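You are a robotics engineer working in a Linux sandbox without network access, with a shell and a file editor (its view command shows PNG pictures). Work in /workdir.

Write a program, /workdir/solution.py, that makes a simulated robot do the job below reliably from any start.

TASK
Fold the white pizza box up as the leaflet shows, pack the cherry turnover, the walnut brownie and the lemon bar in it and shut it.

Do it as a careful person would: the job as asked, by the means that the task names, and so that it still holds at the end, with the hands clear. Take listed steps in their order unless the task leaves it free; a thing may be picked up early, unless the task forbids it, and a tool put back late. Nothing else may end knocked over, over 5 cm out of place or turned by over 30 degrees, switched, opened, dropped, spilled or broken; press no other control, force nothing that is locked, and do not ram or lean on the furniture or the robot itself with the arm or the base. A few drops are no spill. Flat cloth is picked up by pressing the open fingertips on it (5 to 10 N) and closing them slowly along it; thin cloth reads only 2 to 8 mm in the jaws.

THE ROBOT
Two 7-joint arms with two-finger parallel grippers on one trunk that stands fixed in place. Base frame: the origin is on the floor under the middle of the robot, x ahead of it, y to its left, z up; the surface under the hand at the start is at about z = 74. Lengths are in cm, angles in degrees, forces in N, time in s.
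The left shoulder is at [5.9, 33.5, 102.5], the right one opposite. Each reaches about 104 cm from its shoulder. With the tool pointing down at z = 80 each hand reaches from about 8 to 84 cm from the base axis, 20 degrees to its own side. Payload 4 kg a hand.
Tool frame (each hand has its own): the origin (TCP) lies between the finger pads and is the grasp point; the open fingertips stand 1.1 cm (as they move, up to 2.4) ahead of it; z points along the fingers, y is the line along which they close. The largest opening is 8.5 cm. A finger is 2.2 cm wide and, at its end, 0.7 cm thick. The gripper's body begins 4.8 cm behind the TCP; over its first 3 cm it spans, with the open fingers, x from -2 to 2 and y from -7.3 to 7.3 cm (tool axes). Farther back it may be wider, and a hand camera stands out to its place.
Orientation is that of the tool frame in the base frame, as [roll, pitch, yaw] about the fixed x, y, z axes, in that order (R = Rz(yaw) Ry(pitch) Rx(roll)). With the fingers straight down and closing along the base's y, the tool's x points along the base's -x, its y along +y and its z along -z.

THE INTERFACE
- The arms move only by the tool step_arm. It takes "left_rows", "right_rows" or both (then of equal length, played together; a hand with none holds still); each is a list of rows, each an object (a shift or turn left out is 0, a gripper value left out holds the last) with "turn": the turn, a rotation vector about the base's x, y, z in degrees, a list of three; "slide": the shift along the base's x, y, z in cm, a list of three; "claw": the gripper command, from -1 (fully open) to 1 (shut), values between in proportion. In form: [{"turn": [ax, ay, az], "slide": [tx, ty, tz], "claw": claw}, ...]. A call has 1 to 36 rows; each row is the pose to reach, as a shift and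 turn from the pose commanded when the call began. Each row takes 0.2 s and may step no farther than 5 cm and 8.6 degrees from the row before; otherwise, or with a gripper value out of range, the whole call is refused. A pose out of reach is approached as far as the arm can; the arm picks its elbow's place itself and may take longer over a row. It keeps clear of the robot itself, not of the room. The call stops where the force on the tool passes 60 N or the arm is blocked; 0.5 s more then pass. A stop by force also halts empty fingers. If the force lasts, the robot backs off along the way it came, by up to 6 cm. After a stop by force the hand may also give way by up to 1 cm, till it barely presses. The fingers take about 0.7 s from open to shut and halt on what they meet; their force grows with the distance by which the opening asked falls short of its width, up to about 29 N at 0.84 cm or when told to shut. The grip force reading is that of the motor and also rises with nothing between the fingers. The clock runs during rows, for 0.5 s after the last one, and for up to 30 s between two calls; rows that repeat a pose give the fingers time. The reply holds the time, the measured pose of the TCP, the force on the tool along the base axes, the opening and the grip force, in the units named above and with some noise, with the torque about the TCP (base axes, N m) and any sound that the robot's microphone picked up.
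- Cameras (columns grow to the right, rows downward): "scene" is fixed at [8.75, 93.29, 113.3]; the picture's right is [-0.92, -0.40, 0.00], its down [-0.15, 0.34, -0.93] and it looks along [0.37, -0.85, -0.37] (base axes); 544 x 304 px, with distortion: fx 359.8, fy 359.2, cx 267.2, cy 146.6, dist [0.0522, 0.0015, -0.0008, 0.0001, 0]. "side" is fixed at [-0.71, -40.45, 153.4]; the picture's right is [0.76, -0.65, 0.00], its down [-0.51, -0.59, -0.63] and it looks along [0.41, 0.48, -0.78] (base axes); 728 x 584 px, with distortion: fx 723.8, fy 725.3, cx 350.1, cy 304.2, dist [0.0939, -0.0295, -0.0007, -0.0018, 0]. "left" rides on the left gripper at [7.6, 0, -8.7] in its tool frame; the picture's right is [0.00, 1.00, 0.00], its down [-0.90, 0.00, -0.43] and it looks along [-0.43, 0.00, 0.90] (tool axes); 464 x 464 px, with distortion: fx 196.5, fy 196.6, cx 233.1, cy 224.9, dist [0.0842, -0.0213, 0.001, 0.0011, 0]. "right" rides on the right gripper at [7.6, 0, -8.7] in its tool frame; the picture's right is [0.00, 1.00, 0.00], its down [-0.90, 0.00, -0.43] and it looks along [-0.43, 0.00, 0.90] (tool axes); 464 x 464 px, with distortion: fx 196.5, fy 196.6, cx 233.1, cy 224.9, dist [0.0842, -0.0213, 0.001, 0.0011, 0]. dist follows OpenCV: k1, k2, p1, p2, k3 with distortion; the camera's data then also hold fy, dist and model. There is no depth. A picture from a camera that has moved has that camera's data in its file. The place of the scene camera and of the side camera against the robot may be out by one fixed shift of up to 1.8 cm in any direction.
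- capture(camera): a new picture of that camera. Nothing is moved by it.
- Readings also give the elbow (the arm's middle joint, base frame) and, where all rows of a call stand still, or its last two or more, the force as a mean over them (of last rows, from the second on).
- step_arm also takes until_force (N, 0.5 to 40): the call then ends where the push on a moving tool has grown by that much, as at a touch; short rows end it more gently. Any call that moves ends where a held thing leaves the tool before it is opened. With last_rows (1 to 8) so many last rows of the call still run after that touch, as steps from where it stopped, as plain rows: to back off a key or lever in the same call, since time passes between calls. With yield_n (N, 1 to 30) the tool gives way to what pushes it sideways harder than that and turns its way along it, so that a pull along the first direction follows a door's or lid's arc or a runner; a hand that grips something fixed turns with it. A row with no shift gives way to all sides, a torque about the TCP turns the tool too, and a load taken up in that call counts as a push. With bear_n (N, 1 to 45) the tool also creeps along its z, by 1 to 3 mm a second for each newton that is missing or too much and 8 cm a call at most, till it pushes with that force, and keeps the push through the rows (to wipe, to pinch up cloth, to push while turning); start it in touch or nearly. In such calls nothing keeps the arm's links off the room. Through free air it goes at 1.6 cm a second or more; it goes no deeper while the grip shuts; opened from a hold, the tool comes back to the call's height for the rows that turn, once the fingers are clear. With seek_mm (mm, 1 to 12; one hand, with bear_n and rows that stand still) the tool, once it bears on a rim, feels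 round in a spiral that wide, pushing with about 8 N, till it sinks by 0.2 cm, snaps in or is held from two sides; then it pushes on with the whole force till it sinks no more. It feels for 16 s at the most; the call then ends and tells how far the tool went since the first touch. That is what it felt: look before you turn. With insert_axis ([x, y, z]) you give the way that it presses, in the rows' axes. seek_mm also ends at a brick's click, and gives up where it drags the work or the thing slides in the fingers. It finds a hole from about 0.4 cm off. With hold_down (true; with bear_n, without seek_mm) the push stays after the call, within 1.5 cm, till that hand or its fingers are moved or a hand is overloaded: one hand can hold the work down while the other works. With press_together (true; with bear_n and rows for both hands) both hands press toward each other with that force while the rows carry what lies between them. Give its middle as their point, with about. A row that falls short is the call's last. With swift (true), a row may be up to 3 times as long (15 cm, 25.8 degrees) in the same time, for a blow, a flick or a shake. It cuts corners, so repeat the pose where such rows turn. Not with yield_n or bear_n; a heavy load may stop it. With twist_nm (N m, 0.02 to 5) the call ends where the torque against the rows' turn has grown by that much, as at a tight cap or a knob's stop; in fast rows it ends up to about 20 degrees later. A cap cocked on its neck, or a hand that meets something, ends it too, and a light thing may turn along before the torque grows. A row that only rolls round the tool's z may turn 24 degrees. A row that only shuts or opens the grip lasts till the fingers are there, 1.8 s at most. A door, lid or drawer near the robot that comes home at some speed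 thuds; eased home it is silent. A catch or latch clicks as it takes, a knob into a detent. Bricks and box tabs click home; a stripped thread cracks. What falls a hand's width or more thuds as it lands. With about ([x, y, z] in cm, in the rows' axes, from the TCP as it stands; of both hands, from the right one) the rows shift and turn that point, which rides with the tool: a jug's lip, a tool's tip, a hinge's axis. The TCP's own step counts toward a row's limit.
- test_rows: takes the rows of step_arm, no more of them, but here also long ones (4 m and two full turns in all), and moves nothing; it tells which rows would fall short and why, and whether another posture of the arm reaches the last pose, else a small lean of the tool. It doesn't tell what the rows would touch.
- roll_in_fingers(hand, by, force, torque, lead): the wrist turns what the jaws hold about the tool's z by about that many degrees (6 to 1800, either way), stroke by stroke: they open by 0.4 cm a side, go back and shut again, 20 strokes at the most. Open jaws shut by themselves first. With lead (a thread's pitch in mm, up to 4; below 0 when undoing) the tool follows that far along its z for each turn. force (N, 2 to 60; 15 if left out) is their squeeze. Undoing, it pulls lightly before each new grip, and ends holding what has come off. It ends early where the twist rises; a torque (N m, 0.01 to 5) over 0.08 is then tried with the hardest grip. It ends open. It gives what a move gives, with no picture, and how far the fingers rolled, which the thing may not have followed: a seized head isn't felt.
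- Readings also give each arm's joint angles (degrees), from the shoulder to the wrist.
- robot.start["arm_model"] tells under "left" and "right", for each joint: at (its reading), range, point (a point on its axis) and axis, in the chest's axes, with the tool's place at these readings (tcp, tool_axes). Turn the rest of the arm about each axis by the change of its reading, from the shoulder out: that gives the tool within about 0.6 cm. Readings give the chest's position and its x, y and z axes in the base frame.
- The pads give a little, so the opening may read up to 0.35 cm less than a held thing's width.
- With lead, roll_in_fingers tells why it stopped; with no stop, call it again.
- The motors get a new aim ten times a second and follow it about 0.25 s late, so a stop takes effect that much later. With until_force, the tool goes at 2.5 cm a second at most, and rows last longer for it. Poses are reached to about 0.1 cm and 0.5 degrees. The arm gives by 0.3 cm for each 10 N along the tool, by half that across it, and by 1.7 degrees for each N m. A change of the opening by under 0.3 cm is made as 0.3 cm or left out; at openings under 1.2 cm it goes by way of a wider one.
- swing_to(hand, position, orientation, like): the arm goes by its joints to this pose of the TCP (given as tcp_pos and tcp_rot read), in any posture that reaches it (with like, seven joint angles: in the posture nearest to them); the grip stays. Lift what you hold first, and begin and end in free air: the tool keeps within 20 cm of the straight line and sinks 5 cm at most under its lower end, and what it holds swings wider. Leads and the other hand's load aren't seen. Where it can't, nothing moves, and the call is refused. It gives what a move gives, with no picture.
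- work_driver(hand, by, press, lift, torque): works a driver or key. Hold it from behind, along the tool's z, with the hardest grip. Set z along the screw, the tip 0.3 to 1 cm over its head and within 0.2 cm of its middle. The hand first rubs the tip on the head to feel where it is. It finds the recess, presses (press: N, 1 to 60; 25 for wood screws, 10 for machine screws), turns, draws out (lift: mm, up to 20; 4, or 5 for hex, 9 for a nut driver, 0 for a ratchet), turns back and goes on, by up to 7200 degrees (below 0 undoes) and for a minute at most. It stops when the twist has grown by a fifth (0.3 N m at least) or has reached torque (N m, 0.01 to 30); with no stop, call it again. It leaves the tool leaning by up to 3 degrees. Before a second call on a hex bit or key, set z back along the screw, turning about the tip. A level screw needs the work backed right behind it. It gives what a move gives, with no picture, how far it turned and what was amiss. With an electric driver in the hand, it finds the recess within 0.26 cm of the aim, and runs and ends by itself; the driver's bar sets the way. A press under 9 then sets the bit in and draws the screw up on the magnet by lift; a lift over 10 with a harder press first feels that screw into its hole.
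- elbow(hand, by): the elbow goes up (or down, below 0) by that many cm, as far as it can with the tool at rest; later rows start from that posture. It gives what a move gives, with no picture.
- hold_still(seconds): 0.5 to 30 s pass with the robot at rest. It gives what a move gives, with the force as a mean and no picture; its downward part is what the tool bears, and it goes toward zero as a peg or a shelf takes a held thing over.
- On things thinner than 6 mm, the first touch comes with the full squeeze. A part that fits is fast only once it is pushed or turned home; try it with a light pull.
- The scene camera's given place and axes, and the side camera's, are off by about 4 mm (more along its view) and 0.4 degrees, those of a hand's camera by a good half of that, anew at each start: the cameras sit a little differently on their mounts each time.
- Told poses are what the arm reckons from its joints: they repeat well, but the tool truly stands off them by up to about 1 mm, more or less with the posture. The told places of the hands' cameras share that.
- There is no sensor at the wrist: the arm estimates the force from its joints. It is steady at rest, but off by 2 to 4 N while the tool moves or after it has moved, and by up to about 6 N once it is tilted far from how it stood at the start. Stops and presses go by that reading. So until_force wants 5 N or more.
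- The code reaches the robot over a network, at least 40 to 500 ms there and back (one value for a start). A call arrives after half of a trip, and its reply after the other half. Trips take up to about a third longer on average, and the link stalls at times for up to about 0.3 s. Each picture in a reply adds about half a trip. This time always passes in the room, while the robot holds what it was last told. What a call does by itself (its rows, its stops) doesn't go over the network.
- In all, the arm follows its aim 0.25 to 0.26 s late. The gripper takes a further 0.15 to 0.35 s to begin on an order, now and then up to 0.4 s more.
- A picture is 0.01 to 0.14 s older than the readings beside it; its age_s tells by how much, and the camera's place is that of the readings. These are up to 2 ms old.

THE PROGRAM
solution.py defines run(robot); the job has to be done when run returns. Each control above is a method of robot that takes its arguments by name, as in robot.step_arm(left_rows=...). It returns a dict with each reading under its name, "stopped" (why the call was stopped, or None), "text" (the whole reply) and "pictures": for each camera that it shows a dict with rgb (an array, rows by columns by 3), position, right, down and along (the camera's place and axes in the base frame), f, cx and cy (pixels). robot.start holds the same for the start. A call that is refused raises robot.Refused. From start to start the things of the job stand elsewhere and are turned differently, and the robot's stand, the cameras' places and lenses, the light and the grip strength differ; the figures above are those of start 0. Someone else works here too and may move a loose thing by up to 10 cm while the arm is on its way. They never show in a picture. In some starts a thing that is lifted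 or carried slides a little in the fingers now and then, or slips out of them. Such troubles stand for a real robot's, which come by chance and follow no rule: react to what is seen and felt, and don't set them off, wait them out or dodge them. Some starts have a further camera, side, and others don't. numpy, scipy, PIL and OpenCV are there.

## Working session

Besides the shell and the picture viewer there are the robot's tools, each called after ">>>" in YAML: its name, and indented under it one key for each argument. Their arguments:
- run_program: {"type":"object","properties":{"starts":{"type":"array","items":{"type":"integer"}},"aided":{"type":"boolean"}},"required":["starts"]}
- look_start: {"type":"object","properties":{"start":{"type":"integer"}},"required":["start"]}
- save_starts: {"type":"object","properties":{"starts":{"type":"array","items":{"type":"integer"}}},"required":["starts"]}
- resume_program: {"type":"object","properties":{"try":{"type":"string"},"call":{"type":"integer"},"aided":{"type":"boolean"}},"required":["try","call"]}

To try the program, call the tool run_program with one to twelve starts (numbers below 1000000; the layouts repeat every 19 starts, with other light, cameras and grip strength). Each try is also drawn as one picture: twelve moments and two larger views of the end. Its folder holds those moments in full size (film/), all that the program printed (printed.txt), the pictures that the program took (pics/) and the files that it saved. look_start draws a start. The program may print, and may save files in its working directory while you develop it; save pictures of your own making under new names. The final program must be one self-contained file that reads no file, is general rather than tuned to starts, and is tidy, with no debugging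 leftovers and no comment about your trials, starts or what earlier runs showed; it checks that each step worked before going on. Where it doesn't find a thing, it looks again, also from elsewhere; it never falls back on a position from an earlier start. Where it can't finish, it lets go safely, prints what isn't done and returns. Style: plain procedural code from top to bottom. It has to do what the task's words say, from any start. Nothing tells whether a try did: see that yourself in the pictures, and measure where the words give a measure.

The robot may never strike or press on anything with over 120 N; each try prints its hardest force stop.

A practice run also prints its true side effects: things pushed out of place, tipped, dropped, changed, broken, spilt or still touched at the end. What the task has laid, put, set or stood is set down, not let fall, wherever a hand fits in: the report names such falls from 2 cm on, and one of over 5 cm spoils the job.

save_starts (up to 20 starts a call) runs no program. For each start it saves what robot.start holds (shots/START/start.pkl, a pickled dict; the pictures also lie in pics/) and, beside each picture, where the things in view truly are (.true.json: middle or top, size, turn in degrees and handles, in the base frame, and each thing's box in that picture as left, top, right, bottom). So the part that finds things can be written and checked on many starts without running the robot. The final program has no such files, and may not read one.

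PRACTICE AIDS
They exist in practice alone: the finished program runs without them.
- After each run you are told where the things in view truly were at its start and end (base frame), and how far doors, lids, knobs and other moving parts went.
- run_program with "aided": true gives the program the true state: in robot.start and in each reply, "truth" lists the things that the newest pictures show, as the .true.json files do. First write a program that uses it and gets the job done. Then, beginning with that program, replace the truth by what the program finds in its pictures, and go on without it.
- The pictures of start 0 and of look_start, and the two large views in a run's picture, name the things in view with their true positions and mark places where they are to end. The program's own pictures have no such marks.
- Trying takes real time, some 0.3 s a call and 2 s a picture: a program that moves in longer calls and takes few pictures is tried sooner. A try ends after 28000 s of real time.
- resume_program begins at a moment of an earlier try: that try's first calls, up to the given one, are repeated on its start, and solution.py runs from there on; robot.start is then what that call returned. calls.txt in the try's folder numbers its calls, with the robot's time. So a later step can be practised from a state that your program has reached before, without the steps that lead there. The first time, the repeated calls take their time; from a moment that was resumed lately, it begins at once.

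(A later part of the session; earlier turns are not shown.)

>>> run_program:
  starts: [0,1,4,10,13,16,18,7]
  aided: true

```text
start 0: the program ran to its end; ended at 711 s after 281 calls; force stops 0; side effects: none; picture: runs/034_start0/film.png
truly, at the start (base frame, cm): white pizza box middle [41.2, 11.9, 74.1], turned 20.0 degrees; cherry turnover middle [27.7, -21.0, 75.0], turned 103.0 degrees; white pizza box inside top [41.2, 12.1, 74.3], turned 20.0 degrees; walnut brownie middle [63.4, -14.2, 74.9], turned 1.0 degrees; lemon bar middle [38.1, -19.2, 75.0], turned -53.0 degrees; white pizza box right side middle [52.1, 15.9, 74.1], turned to 0.0 degrees (shut 90.0, open 0.0); white pizza box right back ear middle [48.0, 27.2, 74.1], turned to 0.0 degrees (shut 90.0, open 0.0); box leaflet middle [73.0, 14.5, 87.3], turned -98.0 degrees; white pizza box back wall middle [37.1, 23.3, 74.1], turned to -0.0 degrees (shut 90.0, open 0.0); white pizza box inner wall middle [47.2, -4.5, 74.1], turned to 0.0 degrees (shut 90.0, open 0.0); white pizza box right front ear middle [56.3, 4.4, 74.1], turned to -0.0 degrees (shut 90.0, open 0.0); white pizza box wall top middle [46.3, -2.0, 74.1], turned to -0.0 degrees (shut 90.0, open 0.0); white pizza box right lid wing middle [43.0, 38.1, 74.1], turned to 0.0 degrees (shut 90.0, open 0.0); white pizza box front wall middle [45.4, 0.6, 74.1], turned to -0.0 degrees (shut 90.0, open 0.0); white pizza box lid middle [33.1, 34.1, 74.1], turned to 0.0 degrees (shut 90.0, open 0.0); white pizza box left front ear middle [34.6, -3.5, 74.1], turned to -0.0 degrees (shut 90.0, open 0.0)
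truly, at the end (base frame, cm): white pizza box middle [45.0, 8.9, 74.1], turned -1.0 degrees; cherry turnover middle [27.7, -21.0, 75.0], turned 103.0 degrees; white pizza box inside top [45.0, 9.1, 74.3], turned -1.0 degrees; walnut brownie middle [63.4, -14.2, 74.9], turned 1.0 degrees; lemon bar middle [38.1, -19.2, 75.0], turned -53.0 degrees; white pizza box lid flap middle [45.5, 43.6, 74.2], turned to 0.0 degrees (shut 90.0, open 0.0); white pizza box wall top middle [44.8, -3.6, 78.3], turned to 56.2 degrees (shut 90.0, open 0.0); white pizza box inner wall middle [44.9, -1.3, 79.4], turned to 51.6 degrees (shut 90.0, open 0.0); white pizza box front wall middle [44.9, -2.3, 76.1], turned to 52.1 degrees (shut 90.0, open 0.0); white pizza box left lid wing middle [34.8, 33.0, 74.2], turned to 0.0 degrees (shut 90.0, open 0.0); white pizza box lid middle [45.4, 32.5, 74.2], turned to -0.0 degrees (shut 90.0, open 0.0); white pizza box left front ear middle [38.6, -0.5, 76.6], turned to 86.7 degrees (shut 90.0, open 0.0); white pizza box right front ear middle [51.1, -0.6, 76.5], turned to 87.6 degrees (shut 90.0, open 0.0); white pizza box right lid wing middle [56.0, 32.7, 74.2], turned to 0.0 degrees (shut 90.0, open 0.0); white pizza box left side middle [35.8, 9.0, 76.6], turned to 89.1 degrees (shut 90.0, open 0.0); white pizza box back wall middle [45.2, 21.0, 74.2], turned to 0.0 degrees (shut 90.0, open 0.0)
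truly, parts that move: white pizza box right side turns from 90 (shut) to 0 (open) degrees: 0 at the start, 0 to 154.1 on the way, 90.3 at the end; white pizza box right back ear turns from 90 (shut) to 0 (open) degrees: 0 at the start, -57.2 to 159 on the way, 93.8 at the end; white pizza box back wall turns from 90 (shut) to 0 (open) degrees: -0 at the start, -0 to 0.3 on the way, 0 at the end; white pizza box inner wall turns from 90 (shut) to 0 (open) degrees: 0 at the start, 0 to 88.1 on the way, 51.6 at the end; white pizza box right front ear turns from 90 (shut) to 0 (open) degrees: -0 at the start, -57.2 to 140 on the way, 87.6 at the end; white pizza box wall top turns from 90 (shut) to 0 (open) degrees: -0 at the start, -0 to 98.3 on the way, 56.2 at the end; white pizza box right lid wing turns from 90 (shut) to 0 (open) degrees: 0 at the start, 0 to 0 on the way, 0 at the end; white pizza box front wall turns from 90 (shut) to 0 (open) degrees: -0 at the start, -0 to 90.8 on the way, 52.1 at the end
!! While locking the front wall: the front wall's tabs have not caught. t=542
!! While locking the front wall: the front wall's tabs have not caught. t=620
!! While locking the front wall: the front wall's tabs have not caught. t=698
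Not done

start 1: the program ran to its end; ended at 1541 s after 650 calls; force stops 0; side effects: sale brownie was dropped, not set down; walnut brownie was let fall 6 cm into its place; picture: runs/034_start1/film.png
truly, at the start (base frame, cm): white pizza box middle [34.6, 7.1, 74.1], turned 7.0 degrees; cherry turnover middle [38.0, -21.1, 75.0], turned 106.0 degrees; white pizza box inside top [34.6, 7.3, 74.3], turned 7.0 degrees; walnut brownie middle [61.3, -6.0, 74.9], turned 180.0 degrees; lemon bar middle [48.1, -19.4, 75.0], turned -24.0 degrees; box leaflet middle [67.7, 21.9, 87.3], turned -87.0 degrees; white pizza box right back ear middle [44.7, 20.4, 74.1], turned to 0.0 degrees (shut 90.0, open 0.0); white pizza box right side middle [46.1, 8.5, 74.1], turned to 0.0 degrees (shut 90.0, open 0.0); white pizza box right lid wing middle [42.3, 32.2, 74.1], turned to 0.0 degrees (shut 90.0, open 0.0); white pizza box back wall middle [33.2, 19.1, 74.1], turned to -0.0 degrees (shut 90.0, open 0.0); white pizza box lid middle [31.8, 30.6, 74.1], turned to 0.0 degrees (shut 90.0, open 0.0); white pizza box right front ear middle [47.5, -3.7, 74.1], turned to -0.0 degrees (shut 90.0, open 0.0); white pizza box inner wall middle [36.7, -10.3, 74.1], turned to 0.0 degrees (shut 90.0, open 0.0); white pizza box wall top middle [36.4, -7.6, 74.1], turned to -0.0 degrees (shut 90.0, open 0.0); white pizza box front wall middle [36.0, -4.9, 74.1], turned to -0.0 degrees (shut 90.0, open 0.0); white pizza box left back ear middle [21.7, 17.7, 74.1], turned to 0.0 degrees (shut 90.0, open 0.0)
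truly, at the end (base frame, cm): white pizza box middle [41.8, 8.1, 74.1], turned 0.0 degrees; cherry turnover middle [41.9, 4.1, 75.3], turned -179.0 degrees; white pizza box inside top [41.8, 8.2, 74.3], turned 0.0 degrees; walnut brownie middle [45.3, 11.5, 75.2], turned 91.0 degrees; lemon bar middle [38.5, 11.5, 75.3], turned -90.0 degrees; white pizza box lid flap middle [41.7, 41.2, 76.1], turned to 80.3 degrees (shut 90.0, open 0.0); white pizza box wall top middle [41.9, -1.3, 79.0], turned to 86.1 degrees (shut 90.0, open 0.0); white pizza box left lid wing middle [32.9, 32.0, 76.0], turned to 88.4 degrees (shut 90.0, open 0.0); white pizza box right lid wing middle [50.5, 32.1, 76.0], turned to 88.2 degrees (shut 90.0, open 0.0); white pizza box lid middle [41.7, 31.7, 74.1], turned to 0.0 degrees (shut 90.0, open 0.0); white pizza box front wall middle [41.9, -1.6, 76.6], turned to 89.4 degrees (shut 90.0, open 0.0); white pizza box back wall middle [41.8, 20.1, 74.1], turned to -0.0 degrees (shut 90.0, open 0.0); white pizza box left side middle [32.7, 8.0, 76.6], turned to 89.7 degrees (shut 90.0, open 0.0); white pizza box right side middle [51.0, 8.1, 76.6], turned to 89.3 degrees (shut 90.0, open 0.0); white pizza box left back ear middle [35.3, 17.2, 76.6], turned to 93.9 degrees (shut 90.0, open 0.0); white pizza box right back ear middle [48.3, 17.3, 76.6], turned to 93.2 degrees (shut 90.0, open 0.0)
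truly, parts that move: white pizza box right back ear turns from 90 (shut) to 0 (open) degrees: 0 at the start, -44.7 to 158.1 on the way, 93.2 at the end; white pizza box right side turns from 90 (shut) to 0 (open) degrees: 0 at the start, 0 to 150.6 on the way, 89.3 at the end; white pizza box right lid wing turns from 90 (shut) to 0 (open) degrees: 0 at the start, 0 to 147.9 on the way, 88.2 at the end; white pizza box back wall turns from 90 (shut) to 0 (open) degrees: -0 at the start, -0.5 to 0.6 on the way, -0 at the end; white pizza box lid turns from 90 (shut) to 0 (open) degrees: 0 at the start, -0.7 to 0.2 on the way, 0 at the end; white pizza box right front ear turns from 90 (shut) to 0 (open) degrees: -0 at the start, -44.7 to 138.7 on the way, 89.6 at the end; white pizza box inner wall turns from 90 (shut) to 0 (open) degrees: 0 at the start, 0 to 109.8 on the way, 93 at the end; white pizza box wall top turns from 90 (shut) to 0 (open) degrees: -0 at the start, -0 to 96.1 on the way, 86.1 at the end
!! While locking the front wall: the front wall's tabs have not caught. t=500
!! While packing the walnut brownie: the walnut brownie is not between the fingers. t=1002
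!! While packing the walnut brownie: the walnut brownie has slipped out of the fingers. t=1068
!! While shutting the lid: the lid does not stay down. t=1269
!! While shutting the lid: the lid does not stay down. t=1413
!! While shutting the lid: the lid does not stay down. t=1530
Not done

start 4: the program ran to its end; ended at 1074 s after 472 calls; force stops 0; side effects: none; picture: runs/034_start4/film.png
truly, at the start (base frame, cm): white pizza box middle [50.2, 8.8, 74.1], turned 9.0 degrees; cherry turnover middle [58.8, -22.2, 75.0], turned 87.0 degrees; white pizza box inside top [50.2, 9.0, 74.3], turned 9.0 degrees; walnut brownie middle [32.9, -33.4, 74.9], turned 89.0 degrees; lemon bar middle [41.3, -23.5, 75.0], turned -123.0 degrees; white pizza box right side middle [61.6, 10.7, 74.1], turned to 0.0 degrees (shut 90.0, open 0.0); white pizza box back wall middle [48.3, 20.7, 74.1], turned to -0.0 degrees (shut 90.0, open 0.0); white pizza box right back ear middle [59.7, 22.5, 74.1], turned to 0.0 degrees (shut 90.0, open 0.0); box leaflet middle [76.5, 15.7, 87.3], turned -86.0 degrees; white pizza box front wall middle [52.1, -3.1, 74.1], turned to -0.0 degrees (shut 90.0, open 0.0); white pizza box left side middle [38.8, 7.0, 74.1], turned to 0.0 degrees (shut 90.0, open 0.0); white pizza box right front ear middle [63.6, -1.4, 74.1], turned to -0.0 degrees (shut 90.0, open 0.0); white pizza box wall top middle [52.6, -5.8, 74.1], turned to -0.0 degrees (shut 90.0, open 0.0); white pizza box left back ear middle [36.9, 18.8, 74.1], turned to 0.0 degrees (shut 90.0, open 0.0); white pizza box inner wall middle [53.0, -8.5, 74.1], turned to 0.0 degrees (shut 90.0, open 0.0); white pizza box left front ear middle [40.8, -5.1, 74.1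], turned to -0.0 degrees (shut 90.0, open 0.0)
truly, at the end (base frame, cm): white pizza box middle [47.3, 11.6, 74.1], turned 2.0 degrees; cherry turnover middle [58.8, -22.2, 75.0], turned 87.0 degrees; white pizza box inside top [47.3, 11.7, 74.3], turned 2.0 degrees; walnut brownie middle [50.6, 12.5, 75.2], turned 92.0 degrees; lemon bar middle [43.9, 12.3, 75.3], turned -88.0 degrees; white pizza box lid flap middle [45.9, 44.6, 76.1], turned to 81.2 degrees (shut 90.0, open 0.0); white pizza box left lid wing middle [37.5, 35.1, 76.0], turned to 86.9 degrees (shut 90.0, open 0.0); white pizza box lid middle [46.3, 35.2, 74.2], turned to -0.0 degrees (shut 90.0, open 0.0); white pizza box right lid wing middle [55.1, 35.9, 76.0], turned to 86.7 degrees (shut 90.0, open 0.0); white pizza box wall top middle [47.8, -1.2, 78.1], turned to 55.0 degrees (shut 90.0, open 0.0); white pizza box inner wall middle [47.7, 1.2, 78.9], turned to 63.5 degrees (shut 90.0, open 0.0); white pizza box front wall middle [47.7, 0.3, 76.0], turned to 48.5 degrees (shut 90.0, open 0.0); white pizza box left front ear middle [41.4, 1.8, 76.6], turned to 87.0 degrees (shut 90.0, open 0.0); white pizza box right front ear middle [53.9, 2.4, 76.5], turned to 87.3 degrees (shut 90.0, open 0.0); white pizza box back wall middle [46.8, 23.6, 74.1], turned to 0.0 degrees (shut 90.0, open 0.0); white pizza box left back ear middle [40.4, 20.4, 76.6], turned to 94.3 degrees (shut 90.0, open 0.0)
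truly, parts that move: white pizza box right side turns from 90 (shut) to 0 (open) degrees: 0 at the start, 0 to 153.8 on the way, 90.2 at the end; white pizza box back wall turns from 90 (shut) to 0 (open) degrees: -0 at the start, -0.2 to 0.4 on the way, 0 at the end; white pizza box right back ear turns from 90 (shut) to 0 (open) degrees: 0 at the start, -56.2 to 159.3 on the way, 93.9 at the end; white pizza box front wall turns from 90 (shut) to 0 (open) degrees: -0 at the start, -0 to 90.8 on the way, 48.5 at the end; white pizza box left side turns from 90 (shut) to 0 (open) degrees: 0 at the start, 0 to 150.5 on the way, 89.9 at the end; white pizza box right front ear turns from 90 (shut) to 0 (open) degrees: -0 at the start, -56.2 to 140.1 on the way, 87.3 at the end; white pizza box wall top turns from 90 (shut) to 0 (open) degrees: -0 at the start, -0 to 98.4 on the way, 55 at the end; white pizza box left back ear turns from 90 (shut) to 0 (open) degrees: 0 at the start, -44.3 to 159.7 on the way, 94.3 at the end
!! While locking the front wall: the front wall's tabs have not caught. t=470
!! While shutting the lid: the right hand could not go on (stopped in row 5 (right hand): the force on the tool changed by as much as was asked). t=98
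!! While shutting the lid: the right hand could not go on (stopped in row 6 (right hand): the force on the tool changed by as much as was asked). t=10
!! While shutting the lid: the right hand could not go on (stopped in row 5 (right hand): the force on the tool changed by as much as was asked). t=10
Not done

start 10: the program ran to its end; ended at 58 s after 37 calls; force stops 0; side effects: none; picture: runs/034_start10/film.png
truly, at the start (base frame, cm): white pizza box middle [48.9, 23.5, 74.1], turned 20.0 degrees; cherry turnover middle [55.4, -8.5, 75.0], turned 44.0 degrees; white pizza box inside top [48.8, 23.7, 74.3], turned 20.0 degrees; walnut brownie middle [39.4, -4.0, 74.9], turned 51.0 degrees; lemon bar middle [67.2, -7.5, 75.0], turned 76.0 degrees; white pizza box inner wall middle [54.7, 7.1, 74.1], turned to 0.0 degrees (shut 90.0, open 0.0); white pizza box right back ear middle [55.7, 38.7, 74.1], turned to 0.0 degrees (shut 90.0, open 0.0); white pizza box back wall middle [44.8, 34.9, 74.1], turned to -0.0 degrees (shut 90.0, open 0.0); white pizza box wall top middle [53.8, 9.6, 74.1], turned to -0.0 degrees (shut 90.0, open 0.0); white pizza box right side middle [59.7, 27.4, 74.1], turned to 0.0 degrees (shut 90.0, open 0.0); white pizza box left front ear middle [42.1, 8.1, 74.1], turned to -0.0 degrees (shut 90.0, open 0.0); white pizza box front wall middle [52.9, 12.2, 74.1], turned to -0.0 degrees (shut 90.0, open 0.0); white pizza box right lid wing middle [50.8, 49.7, 74.1], turned to 0.0 degrees (shut 90.0, open 0.0); white pizza box lid middle [40.9, 45.8, 74.1], turned to 0.0 degrees (shut 90.0, open 0.0); white pizza box left back ear middle [33.9, 31.0, 74.1], turned to 0.0 degrees (shut 90.0, open 0.0);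 white pizza box left side middle [38.0, 19.7, 74.1], turned to 0.0 degrees (shut 90.0, open 0.0)
truly, at the end (base frame, cm): white pizza box middle [48.9, 23.5, 74.1], turned 20.0 degrees; cherry turnover middle [55.4, -8.5, 75.0], turned 44.0 degrees; white pizza box inside top [48.8, 23.7, 74.3], turned 20.0 degrees; walnut brownie middle [39.4, -4.0, 74.9], turned 51.0 degrees; lemon bar middle [67.2, -7.5, 75.0], turned 76.0 degrees; white pizza box back wall middle [44.8, 34.9, 74.1], turned to -0.0 degrees (shut 90.0, open 0.0); white pizza box left back ear middle [33.9, 31.0, 74.1], turned to 0.0 degrees (shut 90.0, open 0.0); white pizza box right back ear middle [55.7, 38.7, 74.1], turned to 0.0 degrees (shut 90.0, open 0.0); white pizza box lid middle [40.9, 45.8, 74.1], turned to 0.0 degrees (shut 90.0, open 0.0); white pizza box left side middle [38.0, 19.7, 74.1], turned to 0.0 degrees (shut 90.0, open 0.0); white pizza box right side middle [59.7, 27.4, 74.1], turned to 0.0 degrees (shut 90.0, open 0.0); white pizza box left lid wing middle [30.8, 42.6, 74.1], turned to 0.0 degrees (shut 90.0, open 0.0); white pizza box right lid wing middle [50.8, 49.7, 74.1], turned to 0.0 degrees (shut 90.0, open 0.0); white pizza box front wall middle [52.9, 12.2, 74.1], turned to -0.0 degrees (shut 90.0, open 0.0); white pizza box lid flap middle [37.2, 56.3, 74.1], turned to 0.0 degrees (shut 90.0, open 0.0); white pizza box wall top middle [53.8, 9.6, 74.1], turned to -0.0 degrees (shut 90.0, open 0.0)
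truly, parts that move: white pizza box inner wall turns from 90 (shut) to 0 (open) degrees: 0 at the start, 0 to 0 on the way, 0 at the end; white pizza box right back ear turns from 90 (shut) to 0 (open) degrees: 0 at the start, 0 to 0 on the way, 0 at the end; white pizza box back wall turns from 90 (shut) to 0 (open) degrees: -0 at the start, -0 to -0 on the way, -0 at the end; white pizza box wall top turns from 90 (shut) to 0 (open) degrees: -0 at the start, -0 to -0 on the way, -0 at the end; white pizza box right side turns from 90 (shut) to 0 (open) degrees: 0 at the start, 0 to 0 on the way, 0 at the end; white pizza box left front ear turns from 90 (shut) to 0 (open) degrees: -0 at the start, -0 to -0 on the way, -0 at the end; white pizza box front wall turns from 90 (shut) to 0 (open) degrees: -0 at the start, -0 to -0 on the way, -0 at the end; white pizza box right lid wing turns from 90 (shut) to 0 (open) degrees: 0 at the start, 0 to 0 on the way, 0 at the end
!! While finding the blank: the left hand could not go on (out of reach). t=13
While letting go: the left hand could not go on (out of reach).
!! While finding the blank: the left hand could not go on (out of reach). t=32
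While letting go: the left hand could not go on (out of reach).
!! While finding the blank: the left hand could not go on (out of reach). t=51
While letting go: the left hand could not go on (out of reach).
Not done

start 13: the program ran to its end; ended at 851 s after 375 calls; force stops 0; side effects: none; picture: runs/034_start13/film.png
truly, at the start (base frame, cm): white pizza box middle [59.7, 16.3, 74.1], turned -4.0 degrees; cherry turnover middle [47.0, -12.2, 75.0], turned 15.0 degrees; white pizza box inside top [59.7, 16.4, 74.3], turned -4.0 degrees; walnut brownie middle [39.8, -2.2, 74.9], turned -112.0 degrees; lemon bar middle [66.3, -22.1, 75.0], turned 66.0 degrees; white pizza box left back ear middle [49.0, 29.0, 74.1], turned to 0.0 degrees (shut 90.0, open 0.0); white pizza box back wall middle [60.5, 28.3, 74.1], turned to -0.0 degrees (shut 90.0, open 0.0); white pizza box left lid wing middle [50.7, 40.9, 74.1], turned to 0.0 degrees (shut 90.0, open 0.0); white pizza box lid middle [61.3, 39.8, 74.1], turned to 0.0 degrees (shut 90.0, open 0.0); white pizza box left side middle [48.2, 17.0, 74.1], turned to 0.0 degrees (shut 90.0, open 0.0); white pizza box right back ear middle [72.0, 27.5, 74.1], turned to 0.0 degrees (shut 90.0, open 0.0); white pizza box inner wall middle [58.6, -1.2, 74.1], turned to 0.0 degrees (shut 90.0, open 0.0); white pizza box right lid wing middle [71.8, 39.5, 74.1], turned to 0.0 degrees (shut 90.0, open 0.0); white pizza box wall top middle [58.8, 1.5, 74.1], turned to -0.0 degrees (shut 90.0, open 0.0); white pizza box right side middle [71.3, 15.5, 74.1], turned to 0.0 degrees (shut 90.0, open 0.0); white pizza box lid flap middle [62.0, 50.9, 74.1], turned to 0.0 degrees (shut 90.0, open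 0.0)
truly, at the end (base frame, cm): white pizza box middle [45.3, 25.5, 74.1], turned 5.0 degrees; cherry turnover middle [47.0, -12.2, 75.0], turned 15.0 degrees; white pizza box inside top [45.3, 25.7, 74.3], turned 5.0 degrees; walnut brownie middle [39.8, -2.2, 74.9], turned -112.0 degrees; lemon bar middle [66.3, -22.1, 75.0], turned 66.0 degrees; white pizza box lid flap middle [42.3, 60.1, 74.2], turned to 0.0 degrees (shut 90.0, open 0.0); white pizza box lid middle [43.3, 49.1, 74.2], turned to -0.0 degrees (shut 90.0, open 0.0); white pizza box left lid wing middle [32.7, 48.5, 74.2], turned to 0.2 degrees (shut 90.0, open 0.0); white pizza box right lid wing middle [53.8, 50.3, 74.2], turned to 0.0 degrees (shut 90.0, open 0.0); white pizza box back wall middle [44.3, 37.5, 74.2], turned to 0.0 degrees (shut 90.0, open 0.0); white pizza box left back ear middle [38.1, 34.1, 76.6], turned to 93.5 degrees (shut 90.0, open 0.0); white pizza box wall top middle [46.4, 13.0, 78.3], turned to 56.4 degrees (shut 90.0, open 0.0); white pizza box right back ear middle [51.1, 35.1, 76.7], turned to 95.8 degrees (shut 90.0, open 0.0); white pizza box inner wall middle [46.2, 15.2, 79.7], turned to 42.5 degrees (shut 90.0, open 0.0); white pizza box front wall middle [46.3, 14.4, 76.1], turned to 51.8 degrees (shut 90.0, open 0.0); white pizza box left front ear middle [39.9, 15.5, 76.6], turned to 86.8 degrees (shut 90.0, open 0.0)
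truly, parts that move: white pizza box left back ear turns from 90 (shut) to 0 (open) degrees: 0 at the start, -45 to 158 on the way, 93.5 at the end; white pizza box back wall turns from 90 (shut) to 0 (open) degrees: -0 at the start, -0 to 0.5 on the way, 0 at the end; white pizza box left lid wing turns from 90 (shut) to 0 (open) degrees: 0 at the start, 0 to 0.2 on the way, 0.2 at the end; white pizza box lid turns from 90 (shut) to 0 (open) degrees: 0 at the start, -0.4 to 0 on the way, -0 at the end; white pizza box left side turns from 90 (shut) to 0 (open) degrees: 0 at the start, 0 to 150.7 on the way, 89.3 at the end; white pizza box right back ear turns from 90 (shut) to 0 (open) degrees: 0 at the start, -27.9 to 162 on the way, 95.8 at the end; white pizza box inner wall turns from 90 (shut) to 0 (open) degrees: 0 at the start, 0 to 73.5 on the way, 42.5 at the end; white pizza box right lid wing turns from 90 (shut) to 0 (open) degrees: 0 at the start, 0 to 0.1 on the way, 0 at the end
!! While raising the front wall: the box has slid from under the hand. t=484
!! While locking the front wall: the front wall's tabs have not caught. t=697
!! While locking the front wall: the front wall's tabs have not caught. t=768
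!! While locking the front wall: the front wall's tabs have not caught. t=838
Not done

start 16: the program ran to its end; ended at 359 s after 161 calls; force stops 0; side effects: none; picture: runs/034_start16/film.png
truly, at the start (base frame, cm): white pizza box middle [44.9, 13.5, 74.1], turned 0.0 degrees; cherry turnover middle [43.9, -27.5, 75.0], turned 160.0 degrees; white pizza box inside top [44.9, 13.7, 74.3], turned 0.0 degrees; walnut brownie middle [62.3, -9.3, 74.9], turned 40.0 degrees; lemon bar middle [64.5, -24.0, 75.0], turned -130.0 degrees; white pizza box left side middle [33.4, 13.5, 74.1], turned to 0.0 degrees (shut 90.0, open 0.0); white pizza box back wall middle [44.9, 25.6, 74.1], turned to -0.0 degrees (shut 90.0, open 0.0); white pizza box front wall middle [45.0, 1.5, 74.1], turned to -0.0 degrees (shut 90.0, open 0.0); white pizza box right side middle [56.5, 13.6, 74.1], turned to 0.0 degrees (shut 90.0, open 0.0); white pizza box left back ear middle [33.3, 25.5, 74.1], turned to 0.0 degrees (shut 90.0, open 0.0); white pizza box wall top middle [45.0, -1.3, 74.1], turned to -0.0 degrees (shut 90.0, open 0.0); white pizza box left front ear middle [33.5, 1.2, 74.1], turned to -0.0 degrees (shut 90.0, open 0.0); white pizza box right back ear middle [56.4, 25.6, 74.1], turned to 0.0 degrees (shut 90.0, open 0.0); white pizza box right front ear middle [56.6, 1.4, 74.1], turned to -0.0 degrees (shut 90.0, open 0.0); white pizza box inner wall middle [45.1, -4.0, 74.1], turned to 0.0 degrees (shut 90.0, open 0.0); white pizza box lid middle [44.8, 37.2, 74.1], turned to 0.0 degrees (shut 90.0, open 0.0)
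truly, at the end (base frame, cm): white pizza box middle [45.8, 9.2, 74.1], turned 0.0 degrees; cherry turnover middle [43.9, -27.5, 75.0], turned 160.0 degrees; white pizza box inside top [45.8, 9.3, 74.3], turned 0.0 degrees; walnut brownie middle [62.3, -9.3, 74.9], turned 40.0 degrees; lemon bar middle [64.5, -24.0, 75.0], turned -130.0 degrees; white pizza box lid flap middle [45.6, 43.9, 74.1], turned to 0.0 degrees (shut 90.0, open 0.0); white pizza box inner wall middle [45.9, -8.3, 74.2], turned to -0.0 degrees (shut 90.0, open 0.0); white pizza box wall top middle [45.9, -5.7, 74.2], turned to -0.0 degrees (shut 90.0, open 0.0); white pizza box left front ear middle [35.4, -2.8, 76.5], turned to -27.4 degrees (shut 90.0, open 0.0); white pizza box lid middle [45.7, 32.8, 74.1], turned to -0.0 degrees (shut 90.0, open 0.0); white pizza box left lid wing middle [35.1, 33.1, 74.2], turned to 0.0 degrees (shut 90.0, open 0.0); white pizza box front wall middle [45.9, -2.9, 74.2], turned to 0.1 degrees (shut 90.0, open 0.0); white pizza box right front ear middle [55.8, -2.9, 76.5], turned to -13.3 degrees (shut 90.0, open 0.0); white pizza box right lid wing middle [56.3, 33.2, 74.2], turned to 0.0 degrees (shut 90.0, open 0.0); white pizza box left back ear middle [35.3, 20.8, 76.5], turned to -27.4 degrees (shut 90.0, open 0.0); white pizza box left side middle [36.7, 9.1, 76.6], turned to 89.8 degrees (shut 90.0, open 0.0)
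truly, parts that move: white pizza box left side turns from 90 (shut) to 0 (open) degrees: 0 at the start, 0 to 152.3 on the way, 89.8 at the end; white pizza box back wall turns from 90 (shut) to 0 (open) degrees: -0 at the start, -0 to 0.2 on the way, 0 at the end; white pizza box front wall turns from 90 (shut) to 0 (open) degrees: -0 at the start, -0 to 0.1 on the way, 0.1 at the end; white pizza box right side turns from 90 (shut) to 0 (open) degrees: 0 at the start, 0 to 146.5 on the way, 87.5 at the end; white pizza box left back ear turns from 90 (shut) to 0 (open) degrees: 0 at the start, -51 to 0 on the way, -27.4 at the end; white pizza box wall top turns from 90 (shut) to 0 (open) degrees: -0 at the start, -0 to -0 on the way, -0 at the end; white pizza box left front ear turns from 90 (shut) to 0 (open) degrees: -0 at the start, -51 to -0 on the way, -27.4 at the end; white pizza box right back ear turns from 90 (shut) to 0 (open) degrees: 0 at the start, -27.9 to 0.1 on the way, -13.3 at the end
!! While folding the far side: the box has slid from under the hand. t=244
!! While folding the far side: the box is not to be seen. t=294
!! While folding the far side: the box is not to be seen. t=340
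Not done

start 18: the program ran to its end; ended at 98 s after 61 calls; force stops 0; side effects: none; picture: runs/034_start18/film.png
truly, at the start (base frame, cm): white pizza box middle [52.6, 15.0, 74.1], turned -24.0 degrees; cherry turnover middle [44.0, -24.8, 75.0], turned 26.0 degrees; white pizza box inside top [52.7, 15.1, 74.3], turned -24.0 degrees; walnut brownie middle [41.4, -12.0, 74.9], turned -164.0 degrees; lemon bar middle [53.2, -16.8, 75.0], turned 4.0 degrees; white pizza box left side middle [42.1, 19.7, 74.1], turned to 0.0 degrees (shut 90.0, open 0.0); white pizza box back wall middle [57.5, 26.0, 74.1], turned to -0.0 degrees (shut 90.0, open 0.0); white pizza box left back ear middle [47.0, 30.7, 74.1], turned to 0.0 degrees (shut 90.0, open 0.0); white pizza box right side middle [63.2, 10.3, 74.1], turned to 0.0 degrees (shut 90.0, open 0.0); white pizza box front wall middle [47.7, 3.9, 74.1], turned to -0.0 degrees (shut 90.0, open 0.0); white pizza box right back ear middle [68.1, 21.3, 74.1], turned to 0.0 degrees (shut 90.0, open 0.0); white pizza box left front ear middle [37.1, 8.5, 74.1], turned to -0.0 degrees (shut 90.0, open 0.0); white pizza box lid middle [62.2, 36.6, 74.1], turned to 0.0 degrees (shut 90.0, open 0.0); white pizza box wall top middle [46.6, 1.4, 74.1], turned to -0.0 degrees (shut 90.0, open 0.0); white pizza box left lid wing middle [52.7, 41.2, 74.1], turned to 0.0 degrees (shut 90.0, open 0.0); white pizza box inner wall middle [45.5, -1.0, 74.1], turned to 0.0 degrees (shut 90.0, open 0.0)
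truly, at the end (base frame, cm): white pizza box middle [52.6, 15.0, 74.1], turned -24.0 degrees; cherry turnover middle [44.0, -24.8, 75.0], turned 26.0 degrees; white pizza box inside top [52.7, 15.1, 74.3], turned -24.0 degrees; walnut brownie middle [41.4, -12.0, 74.9], turned -164.0 degrees; lemon bar middle [53.2, -16.8, 75.0], turned 4.0 degrees; white pizza box inner wall middle [45.5, -1.0, 74.1], turned to 0.0 degrees (shut 90.0, open 0.0); white pizza box wall top middle [46.6, 1.4, 74.1], turned to -0.0 degrees (shut 90.0, open 0.0); white pizza box left lid wing middle [52.7, 41.2, 74.1], turned to 0.0 degrees (shut 90.0, open 0.0); white pizza box front wall middle [47.7, 3.9, 74.1], turned to -0.0 degrees (shut 90.0, open 0.0); white pizza box right front ear middle [58.2, -0.9, 74.1], turned to -0.0 degrees (shut 90.0, open 0.0); white pizza box left front ear middle [37.1, 8.5, 74.1], turned to -0.0 degrees (shut 90.0, open 0.0); white pizza box lid flap middle [66.8, 46.7, 74.1], turned to 0.0 degrees (shut 90.0, open 0.0); white pizza box left back ear middle [47.0, 30.7, 74.1], turned to 0.0 degrees (shut 90.0, open 0.0); white pizza box lid middle [62.2, 36.6, 74.1], turned to 0.0 degrees (shut 90.0, open 0.0); white pizza box right side middle [63.2, 10.3, 74.1], turned to 0.0 degrees (shut 90.0, open 0.0)
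truly, parts that move: white pizza box left side turns from 90 (shut) to 0 (open) degrees: 0 at the start, 0 to 0 on the way, 0 at the end; white pizza box back wall turns from 90 (shut) to 0 (open) degrees: -0 at the start, -0 to -0 on the way, -0 at the end; white pizza box left back ear turns from 90 (shut) to 0 (open) degrees: 0 at the start, 0 to 0 on the way, 0 at the end; white pizza box right side turns from 90 (shut) to 0 (open) degrees: 0 at the start, 0 to 0 on the way, 0 at the end; white pizza box front wall turns from 90 (shut) to 0 (open) degrees: -0 at the start, -0 to -0 on the way, -0 at the end; white pizza box right back ear turns from 90 (shut) to 0 (open) degrees: 0 at the start, 0 to 0 on the way, 0 at the end; white pizza box left front ear turns from 90 (shut) to 0 (open) degrees: -0 at the start, -0 to -0 on the way, -0 at the end; white pizza box lid turns from 90 (shut) to 0 (open) degrees: 0 at the start, 0 to 0 on the way, 0 at the end
!! While finding the blank: the right hand could not go on (out of reach). t=26
!! While finding the blank: the right hand could not go on (out of reach). t=58
!! While finding the blank: the right hand could not go on (out of reach). t=90
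While letting go: the right hand could not go on (out of reach).
Not done

start 7: the program ran to its end; ended at 1166 s after 438 calls; force stops 0; side effects: none; picture: runs/034_start7/film.png
truly, at the start (base frame, cm): white pizza box middle [58.0, 19.6, 74.1], turned 17.0 degrees; cherry turnover middle [51.0, -17.2, 75.0], turned 29.0 degrees; white pizza box inside top [57.9, 19.8, 74.3], turned 17.0 degrees; walnut brownie middle [68.2, -24.4, 74.9], turned 85.0 degrees; lemon bar middle [58.8, -7.1, 75.0], turned 150.0 degrees; white pizza box left side middle [46.9, 16.2, 74.1], turned to 0.0 degrees (shut 90.0, open 0.0); white pizza box left front ear middle [50.5, 4.5, 74.1], turned to -0.0 degrees (shut 90.0, open 0.0); white pizza box inner wall middle [63.1, 2.9, 74.1], turned to 0.0 degrees (shut 90.0, open 0.0); white pizza box left back ear middle [43.4, 27.7, 74.1], turned to 0.0 degrees (shut 90.0, open 0.0); white pizza box back wall middle [54.4, 31.2, 74.1], turned to -0.0 degrees (shut 90.0, open 0.0); white pizza box wall top middle [62.3, 5.5, 74.1], turned to -0.0 degrees (shut 90.0, open 0.0); white pizza box front wall middle [61.5, 8.1, 74.1], turned to -0.0 degrees (shut 90.0, open 0.0); white pizza box right side middle [69.0, 23.0, 74.1], turned to 0.0 degrees (shut 90.0, open 0.0); white pizza box right back ear middle [65.5, 34.5, 74.1], turned to 0.0 degrees (shut 90.0, open 0.0); white pizza box left lid wing middle [40.8, 39.4, 74.1], turned to 0.0 degrees (shut 90.0, open 0.0); white pizza box lid middle [51.0, 42.2, 74.1], turned to 0.0 degrees (shut 90.0, open 0.0)
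truly, at the end (base frame, cm): white pizza box middle [48.2, 8.9, 74.2], turned 0.0 degrees; cherry turnover middle [51.0, -17.2, 75.0], turned 29.0 degrees; white pizza box inside top [48.2, 9.1, 74.3], turned 0.0 degrees; walnut brownie middle [68.2, -24.4, 74.9], turned 85.0 degrees; lemon bar middle [58.8, -7.1, 75.0], turned 150.0 degrees; white pizza box lid flap middle [48.3, 41.9, 76.1], turned to 83.4 degrees (shut 90.0, open 0.0); white pizza box left lid wing middle [39.4, 32.9, 76.0], turned to 86.7 degrees (shut 90.0, open 0.0); white pizza box lid middle [48.3, 32.5, 74.1], turned to 0.0 degrees (shut 90.0, open 0.0); white pizza box wall top middle [48.2, -0.5, 79.0], turned to 87.6 degrees (shut 90.0, open 0.0); white pizza box right lid wing middle [57.1, 32.8, 76.0], turned to 85.9 degrees (shut 90.0, open 0.0); white pizza box front wall middle [48.2, -0.8, 76.6], turned to 89.4 degrees (shut 90.0, open 0.0); white pizza box inner wall middle [48.2, -0.1, 76.6], turned to 91.5 degrees (shut 90.0, open 0.0); white pizza box back wall middle [48.2, 21.0, 74.2], turned to -0.0 degrees (shut 90.0, open 0.0); white pizza box left back ear middle [41.7, 18.0, 76.6], turned to 93.9 degrees (shut 90.0, open 0.0); white pizza box left side middle [39.0, 8.9, 76.6], turned to 89.3 degrees (shut 90.0, open 0.0); white pizza box right back ear middle [54.7, 18.0, 76.6], turned to 94.1 degrees (shut 90.0, open 0.0)
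truly, parts that move: white pizza box left side turns from 90 (shut) to 0 (open) degrees: 0 at the start, 0 to 149 on the way, 89.3 at the end; white pizza box left front ear turns from 90 (shut) to 0 (open) degrees: -0 at the start, -38.6 to 139.2 on the way, 89.6 at the end; white pizza box inner wall turns from 90 (shut) to 0 (open) degrees: 0 at the start, 0 to 119.6 on the way, 91.5 at the end; white pizza box left back ear turns from 90 (shut) to 0 (open) degrees: 0 at the start, -38.5 to 158.3 on the way, 93.9 at the end; white pizza box back wall turns from 90 (shut) to 0 (open) degrees: -0 at the start, -0.4 to 0.4 on the way, -0 at the end; white pizza box wall top turns from 90 (shut) to 0 (open) degrees: -0 at the start, -0 to 90.2 on the way, 87.6 at the end; white pizza box front wall turns from 90 (shut) to 0 (open) degrees: -0 at the start, -0 to 91.2 on the way, 89.4 at the end; white pizza box right side turns from 90 (shut) to 0 (open) degrees: 0 at the start, 0 to 150.4 on the way, 89.1 at the end
!! While folding the flap: the box has slid from under the hand. t=838
!! While folding the flap: the box has slid from under the hand. t=993
!! While folding the flap: the box has slid from under the hand. t=1148
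Not done
```

```bash
cd /workdir; ls runs/034_start10 runs/034_start10/* | head -40; for s in 10 18; do find runs/034_start$s -name log.txt | xargs head -14 | cut -c1-260; done
```

```text
runs/034_start10/calls.txt
runs/034_start10/ck00.pkl
runs/034_start10/film.png
runs/034_start10/log.txt
runs/034_start10/printed.txt
runs/034_start10/solution.py
runs/034_start10/view001.pkl
runs/034_start10/view002.pkl
runs/034_start10/view003.pkl

runs/034_start10:
calls.txt
ck00.pkl
film
film.png
log.txt
pics
printed.txt
solution.py
view001.pkl
view002.pkl
view003.pkl

runs/034_start10/film:
00_0s.png
01_7s.png
02_14s.png
03_20s.png
04_25s.png
05_32s.png
06_32s.png
07_38s.png
08_44s.png
09_51s.png
10_58s.png
11_58s.png

runs/034_start10/pics:
000_left.json
000_left.png
== 0 finding the blank t=1.1
   look l t=10 [48.93 23.57 19.4 ] err [ 0.03  0.07 -0.34] moved 0.7 200/0.82 
   >> t=13 left hand out of reach, approached as far as the arm can: row 11 (row 11: joint 6, 7 at its end (1 is at the shoulder); short by 0.5 cm and 5.0 degrees)
!! While finding the blank: the left hand could not go on (out of reach). t=13 ['survey', 'travel', 'go']
   peek t=13 [48.9, 23.5, 74.1] 20.0  []
   >> t=16 left hand out of reach, approached as far as the arm can: row 3 (row 3: joint 6, 7 at its end (1 is at the shoulder); short by 1.0 cm and 0.0 degrees)
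   >> t=20 left hand out of reach, approached as far as the arm can: row 1 (row 1: joint 6, 7 at its end (1 is at the shoulder); short by 1.1 cm and 0.0 degrees)
While letting go: the left hand could not go on (out of reach).
   look l t=29 [48.98 23.56 19.45] err [ 0.08  0.06 -0.28] moved 0.7 200/0.82 
   >> t=32 left hand out of reach, approached as far as the arm can: row 11 (row 11: joint 6, 7 at its end (1 is at the shoulder); short by 0.5 cm and 5.0 degrees)
!! While finding the blank: the left hand could not go on (out of reach). t=32 ['survey', 'travel', 'go']
   peek t=32 [48.9, 23.5, 74.1] 20.0  []
   >> t=35 left hand out of reach, approached as far as the arm can: row 3 (row 3: joint 6, 7 at its end (1 is at the shoulder); short by 1.0 cm and 0.0 degrees)
   >> t=39 left hand out of reach, approached as far as the arm can: row 1 (row 1: joint 6, 7 at its end (1 is at the shoulder); short by 1.1 cm and 0.0 degrees)
== 0 finding the blank t=1.1
   look l t=11 [ 52.56  14.68 -24.34] err [-0.04 -0.32 -0.38] moved 0.5 221/0.94 
   look l t=16 [ 52.8   14.9  -23.98] err [ 0.2  -0.1  -0.02] moved 0.4 125/0.77 
   look l t=21 [ 52.6   15.33 -24.06] err [-0.    0.33 -0.09] moved 0.5 240/0.99 
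   >> t=26 right hand out of reach, approached as far as the arm can: row 6 (row 6: joint 6, 7 at its end (1 is at the shoulder); short by 0.7 cm and 4.0 degrees)
!! While finding the blank: the right hand could not go on (out of reach). t=26 ['survey', 'travel', 'go']
   peek t=26 [52.6, 15.0, 74.1] -24.0  []
   >> t=32 right hand out of reach, approached as far as the arm can: row 2 (row 2: joint 6, 7 at its end (1 is at the shoulder); short by 1.1 cm and 0.0 degrees)
   look l t=44 [ 52.57  14.66 -24.32] err [-0.03 -0.34 -0.35] moved 0.5 220/0.94 
   look l t=49 [ 52.83  14.95 -24.48] err [ 0.23 -0.05 -0.52] moved 0.4 134/0.82 
   look l t=54 [ 52.57  15.29 -24.06] err [-0.03  0.29 -0.09] moved 0.6 241/1.00 
   >> t=58 right hand out of reach, approached as far as the arm can: row 3 (row 3: joint 6, 7 at its end (1 is at the shoulder); short by 1.3 cm and 6.0 degrees)
!! While finding the blank: the right hand could not go on (out of reach). t=58 ['survey', 'travel', 'go']
   peek t=58 [52.6, 15.0, 74.1] -24.0  []
```

```bash
cd /workdir && for s in 0 13 4 1 7; do echo "##### $s"; find runs/034_start$s -name log.txt | xargs sed -n '/== 5/,/== 7/p' | cut -c1-200 | sed 's/ LBE=9[0-9]//; s/ RBE=9[0-9]//' | head -24; done
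```

```text
##### 0
== 5 raising the front wall t=449.2
   look r t=452 [45.01 10.01 -0.18] err [ 0.01 -0.09 -0.18] moved 0.2 98/0.90 LFE=83 LS=85 RFE=82 RS=87
   lift [ 1.   29.42  0.05  0.59] held 0.50
   look r t=485 [45.08 10.06 -0.54] err [ 0.18 -0.14 -0.3 ] moved 0.2 73/0.95 FW=49 LFE=84 LS=86 RFE=84 RS=87 WT=34
== 6 locking the front wall t=487.7
   press l [ 2.2 -4.5 39.3] [ 0.7  -0.49  2.86] [ 6.87 -8.99  5.28]
   look r t=542 [44.9   9.59 -0.22] err [-0.   -0.11 -0.22] moved 0.6 163/0.97 FW=52 IW=38 LFE=87 LS=90 RFE=88 RS=90 WT=56
!! While locking the front wall: the front wall's tabs have not caught. t=542 ['lock_front']
   peek t=542 [44.9, 9.7, 74.2] 0.0 FW=52 IW=38 LFE=87 LS=90 RFE=88 RS=90 WT=56 []
   look l t=563 [44.88  9.74 -0.43] err [-0.02  0.04 -0.43] moved 0.2 118/0.98 FW=52 IW=38 LFE=87 LS=90 RFE=88 RS=90 WT=56
   press l [-1.7 -2.1 34.8] [ 0.42 -0.14  1.57] [0.   4.97 0.6 ]
   press l [-0.3 -4.7 41.9] [ 0.82 -0.5   2.83] [ 6.82 -8.98  5.16]
   look r t=620 [44.94  9.16 -0.47] err [ 0.04 -0.14 -0.47] moved 0.6 162/0.96 FW=52 IW=45 LFE=87 LS=90 RFE=88 RS=90 WT=56
!! While locking the front wall: the front wall's tabs have not caught. t=620 ['lock_front']
   peek t=620 [44.9, 9.3, 74.2] 0.0 FW=52 IW=45 LFE=87 LS=90 RFE=88 RS=90 WT=56 []
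   look l t=641 [44.91  9.32 -0.65] err [ 0.01  0.02 -0.41] moved 0.2 119/0.98 FW=52 IW=45 LFE=87 LS=90 RFE=88 RS=90 WT=56
   press l [-1.5 -0.7 35.4] [ 0.47 -0.13  1.57] [0.   4.99 0.59]
   press l [ 0.3 -2.7 45.8] [ 0.72 -0.44  2.88] [ 6.85 -9.06  5.19]
   look r t=698 [45.02  8.75 -1.  ] err [ 0.02 -0.15 -0.  ] moved 0.6 165/0.97 FW=52 IW=52 LFE=87 LS=89 RFE=88 RS=90 WT=56
!! While locking the front wall: the front wall's tabs have not caught. t=698 ['lock_front']
   peek t=698 [45.0, 8.9, 74.1] -1.0 FW=52 IW=52 LFE=87 LS=89 RFE=88 RS=90 WT=56 []
Not done
##### 13
== 5 raising the front wall t=451.4
   look r t=454 [45.73 26.78  1.43] err [ 0.13 -0.32 -0.27] moved 0.1 88/0.88 LFE=82 LS=86 RFE=81 RS=84
   lift [ 1.   29.42  0.16  0.79] held 0.41
   look r t=484 [45.62 26.53  4.66] err [ 0.02 -0.57  2.96] moved 1.7 50/0.82 FW=49 IW=4 LFE=82 LS=84 RFE=82 RS=84 WT=30
!! While raising the front wall: the box has slid from under the hand. t=484 ['raise_front', 'hover']
   peek t=484 [45.6, 27.1, 74.1] 2.0 FW=49 IW=4 LFE=82 LS=84 RFE=82 RS=84 WT=30 []
   look l t=505 [45.56 27.28  1.69] err [-0.04  0.18 -0.  ] moved 1.6 115/0.97 FW=49 IW=4 LFE=82 LS=84 RFE=82 RS=84 WT=30
   look l t=507 [45.57 27.28  1.76] err [-0.03  0.18  0.06] moved 0.0 116/0.98 FW=49 IW=4 LFE=82 LS=84 RFE=82 RS=84 WT=30
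   press l [ 0.7 -0.3 35.7] [ 0.41 -0.01  1.4 ] [0.01 4.93 0.56]
   look r t=524 [45.78 26.88  1.67] err [ 0.18 -0.22 -0.03] moved 0.5 25/1.00,84/0.91 FW=49 IW=4 LFE=82 LS=84 RFE=82 RS=84 WT=30
   lift [ 0.   29.42 -0.04  1.18] held 0.00
   look r t=551 [45.78 26.84  1.69] err [ 0.18 -0.26 -0.01] moved 0.0 24/1.00,83/0.91 FW=49 IW=4 LFE=82 LS=84 RFE=82 RS=84 WT=30
   lift [ 0.   29.42 -0.    1.19] held 0.02
   look r t=579 [45.8  26.83  1.65] err [ 0.2  -0.27 -0.05] moved 0.0 24/1.00,83/0.92 FW=49 IW=4 LFE=82 LS=84 RFE=82 RS=84 WT=30
   lift [ 0.   29.42 -0.01  1.29] held 0.03
   look r t=607 [45.79 26.85  1.7 ] err [ 0.19 -0.25 -0.  ] moved 0.0 25/0.93,82/0.91 FW=49 IW=4 LFE=82 LS=84 RFE=82 RS=84 WT=30
   lift [ 0.   29.42 -0.05  1.35] held 0.01
   look r t=641 [45.62 26.52  4.16] err [ 0.02 -0.58  2.46] moved 1.4 52/0.88 FW=49 IW=4 LFE=83 LS=86 RFE=83 RS=85 WT=34
== 6 locking the front wall t=642.9
   >> t=664 STOP stopped in row 3 (right hand): the held thing left the tool; the commanded pose is now the measured one L [-1.2, 0.0, 5.1] R [1.1, -1.2, 4.0]
   >> t=667 STOP stopped in row 6 (right hand): the held thing left the tool; the commanded pose is now the measured one L [-0.7, -0.1, 4.6] R [1.5, -0.7, -1.7]
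   press l [ 4.8  2.1 47.5] [ 0.83 -0.18  2.65] [ 6.85 -8.58  4.49]
   look r t=697 [45.65 25.87  4.29] err [ 0.05 -0.23  0.29] moved 0.7 175/0.98 FW=52 IW=40 LFE=88 LS=90 RFE=86 RS=88 WT=56
!! While locking the front wall: the front wall's tabs have not caught. t=697 ['lock_front']
##### 4
== 5 raising the front wall t=386.4
   look r t=389 [43.95  8.09 -0.54] err [ 0.05 -0.01 -0.54] moved 0.2 102/0.92 LFE=82 LS=86 RFE=83 RS=86
   lift [ 1.   29.42  0.11  0.67] held 0.42
   look r t=419 [43.89  8.01 -0.46] err [-0.01 -0.19 -0.22] moved 0.1 76/0.94 FW=49 LFE=84 LS=86 RFE=84 RS=86 WT=34
== 6 locking the front wall t=420.6
   press l [ 4.6  0.5 41.2] [ 0.67 -0.57  2.87] [ 6.78 -9.09  5.31]
   look r t=470 [43.73  7.7  -0.5 ] err [-0.17 -0.   -0.5 ] moved 0.3 163/0.97 FW=52 IW=47 LFE=88 LS=90 RFE=88 RS=90 WT=55
!! While locking the front wall: the front wall's tabs have not caught. t=470 ['lock_front']
   peek t=470 [43.9, 7.7, 74.2] 0.0 FW=52 IW=47 LFE=88 LS=90 RFE=88 RS=90 WT=55 []
   look l t=488 [43.87  7.73 -0.71] err [-0.03  0.03 -0.23] moved 0.2 115/0.98 FW=52 IW=47 LFE=88 LS=90 RFE=88 RS=90 WT=55
   press l [ 3.4  1.8 33.4] [ 0.66 -0.06  1.71] [-0.06  5.04  0.54]
   press l [ 5.1 -0.6 40.6] [ 0.82 -0.64  2.81] [ 6.89 -9.08  5.42]
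   look r t=539 [43.78  7.67 -0.88] err [-0.12 -0.03  0.12] moved 0.1 135/0.97 FW=90 IW=108 LFE=90 LS=90 RFE=90 RS=90 WT=70
== 7 folding the far wing t=540.3
##### 1
== 5 raising the front wall t=415.3
   look r t=418 [40.88  7.97  0.58] err [-0.02  0.07  0.58] moved 0.4 72/0.85 LFE=83 LS=85 RFE=82 RS=84
   lift [ 1.   29.42  0.12  0.57] held 0.42
   look r t=447 [40.84  7.86 -0.81] err [-0.06 -0.14 -0.81] moved 0.6 57/0.89 FW=49 IW=6 LFE=83 LS=85 RFE=83 RS=85 WT=32
== 6 locking the front wall t=449.4
   >> t=480 STOP stopped in row 4 (right hand): the held thing left the tool; the commanded pose is now the measured one L [0.4, -3.5, 0.9] R [-2.1, 1.0, 1.3]
   press l [ 2.4 -4.1 44.6] [ 0.76 -0.66  2.82] [ 6.9  -9.08  5.45]
   look r t=500 [41.    7.55 -0.56] err [-0.    0.05  0.44] moved 0.4 163/0.96 FW=52 IW=64 LFE=87 LS=90 RFE=87 RS=90 WT=52
!! While locking the front wall: the front wall's tabs have not caught. t=500 ['lock_front']
   peek t=500 [41.0, 7.5, 74.1] -1.0 FW=52 IW=64 LFE=87 LS=90 RFE=87 RS=90 WT=52 []
   look l t=519 [41.    7.63 -0.68] err [-0.    0.13  0.04] moved 0.1 113/0.97 FW=52 IW=64 LFE=87 LS=90 RFE=87 RS=90 WT=52
   press l [-1.1 -2.2 35.6] [ 0.5  -0.04  1.48] [-0.02  4.99  0.58]
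   >> t=542 STOP stopped in row 5 (right hand): the held thing left the tool; the commanded pose is now the measured one L [0.0, -3.1, 2.5] R [-0.2, 0.1, -0.1]
   >> t=557 heard: click, click
   press l [ 1.7 -1.2 45.6] [ 0.74 -0.65  2.82] [ 6.99 -9.07  5.2 ]
   look r t=572 [41.04  7.62 -0.28] err [ 0.04  0.12 -0.28] moved 0.2 136/0.99 FW=89 IW=88 LFE=90 LS=90 RFE=90 RS=90 WT=91
== 7 folding the far wing t=573.8
##### 7
== 5 raising the front wall t=429.3
   look r t=432 [48.03 20.91 -1.03] err [ 0.23 -0.09 -1.03] moved 0.5 72/0.70,71/0.69 LFE=82 LS=85 RFE=83 RS=84
   lift [ 1.   29.42  0.07  0.66] held 0.47
   look r t=463 [48.31 21.04 -0.94] err [ 0.51 -0.06 -0.69] moved 0.3 33/0.53,21/0.17 FW=50 IW=7 LFE=82 LS=84 RFE=83 RS=84 WT=30
== 6 locking the front wall t=465.8
   >> t=501 heard: click, click
   press l [ 2.3  0.8 43.1] [ 0.85 -0.4   2.82] [ 6.94 -9.08  5.31]
   look r t=518 [47.84 21.14 -1.05] err [ 0.04 -0.06 -0.05] moved 0.5 133/0.97 FW=89 IW=91 LFE=90 LS=89 RFE=90 RS=89 WT=89
== 7 folding the far wing t=519.8
```

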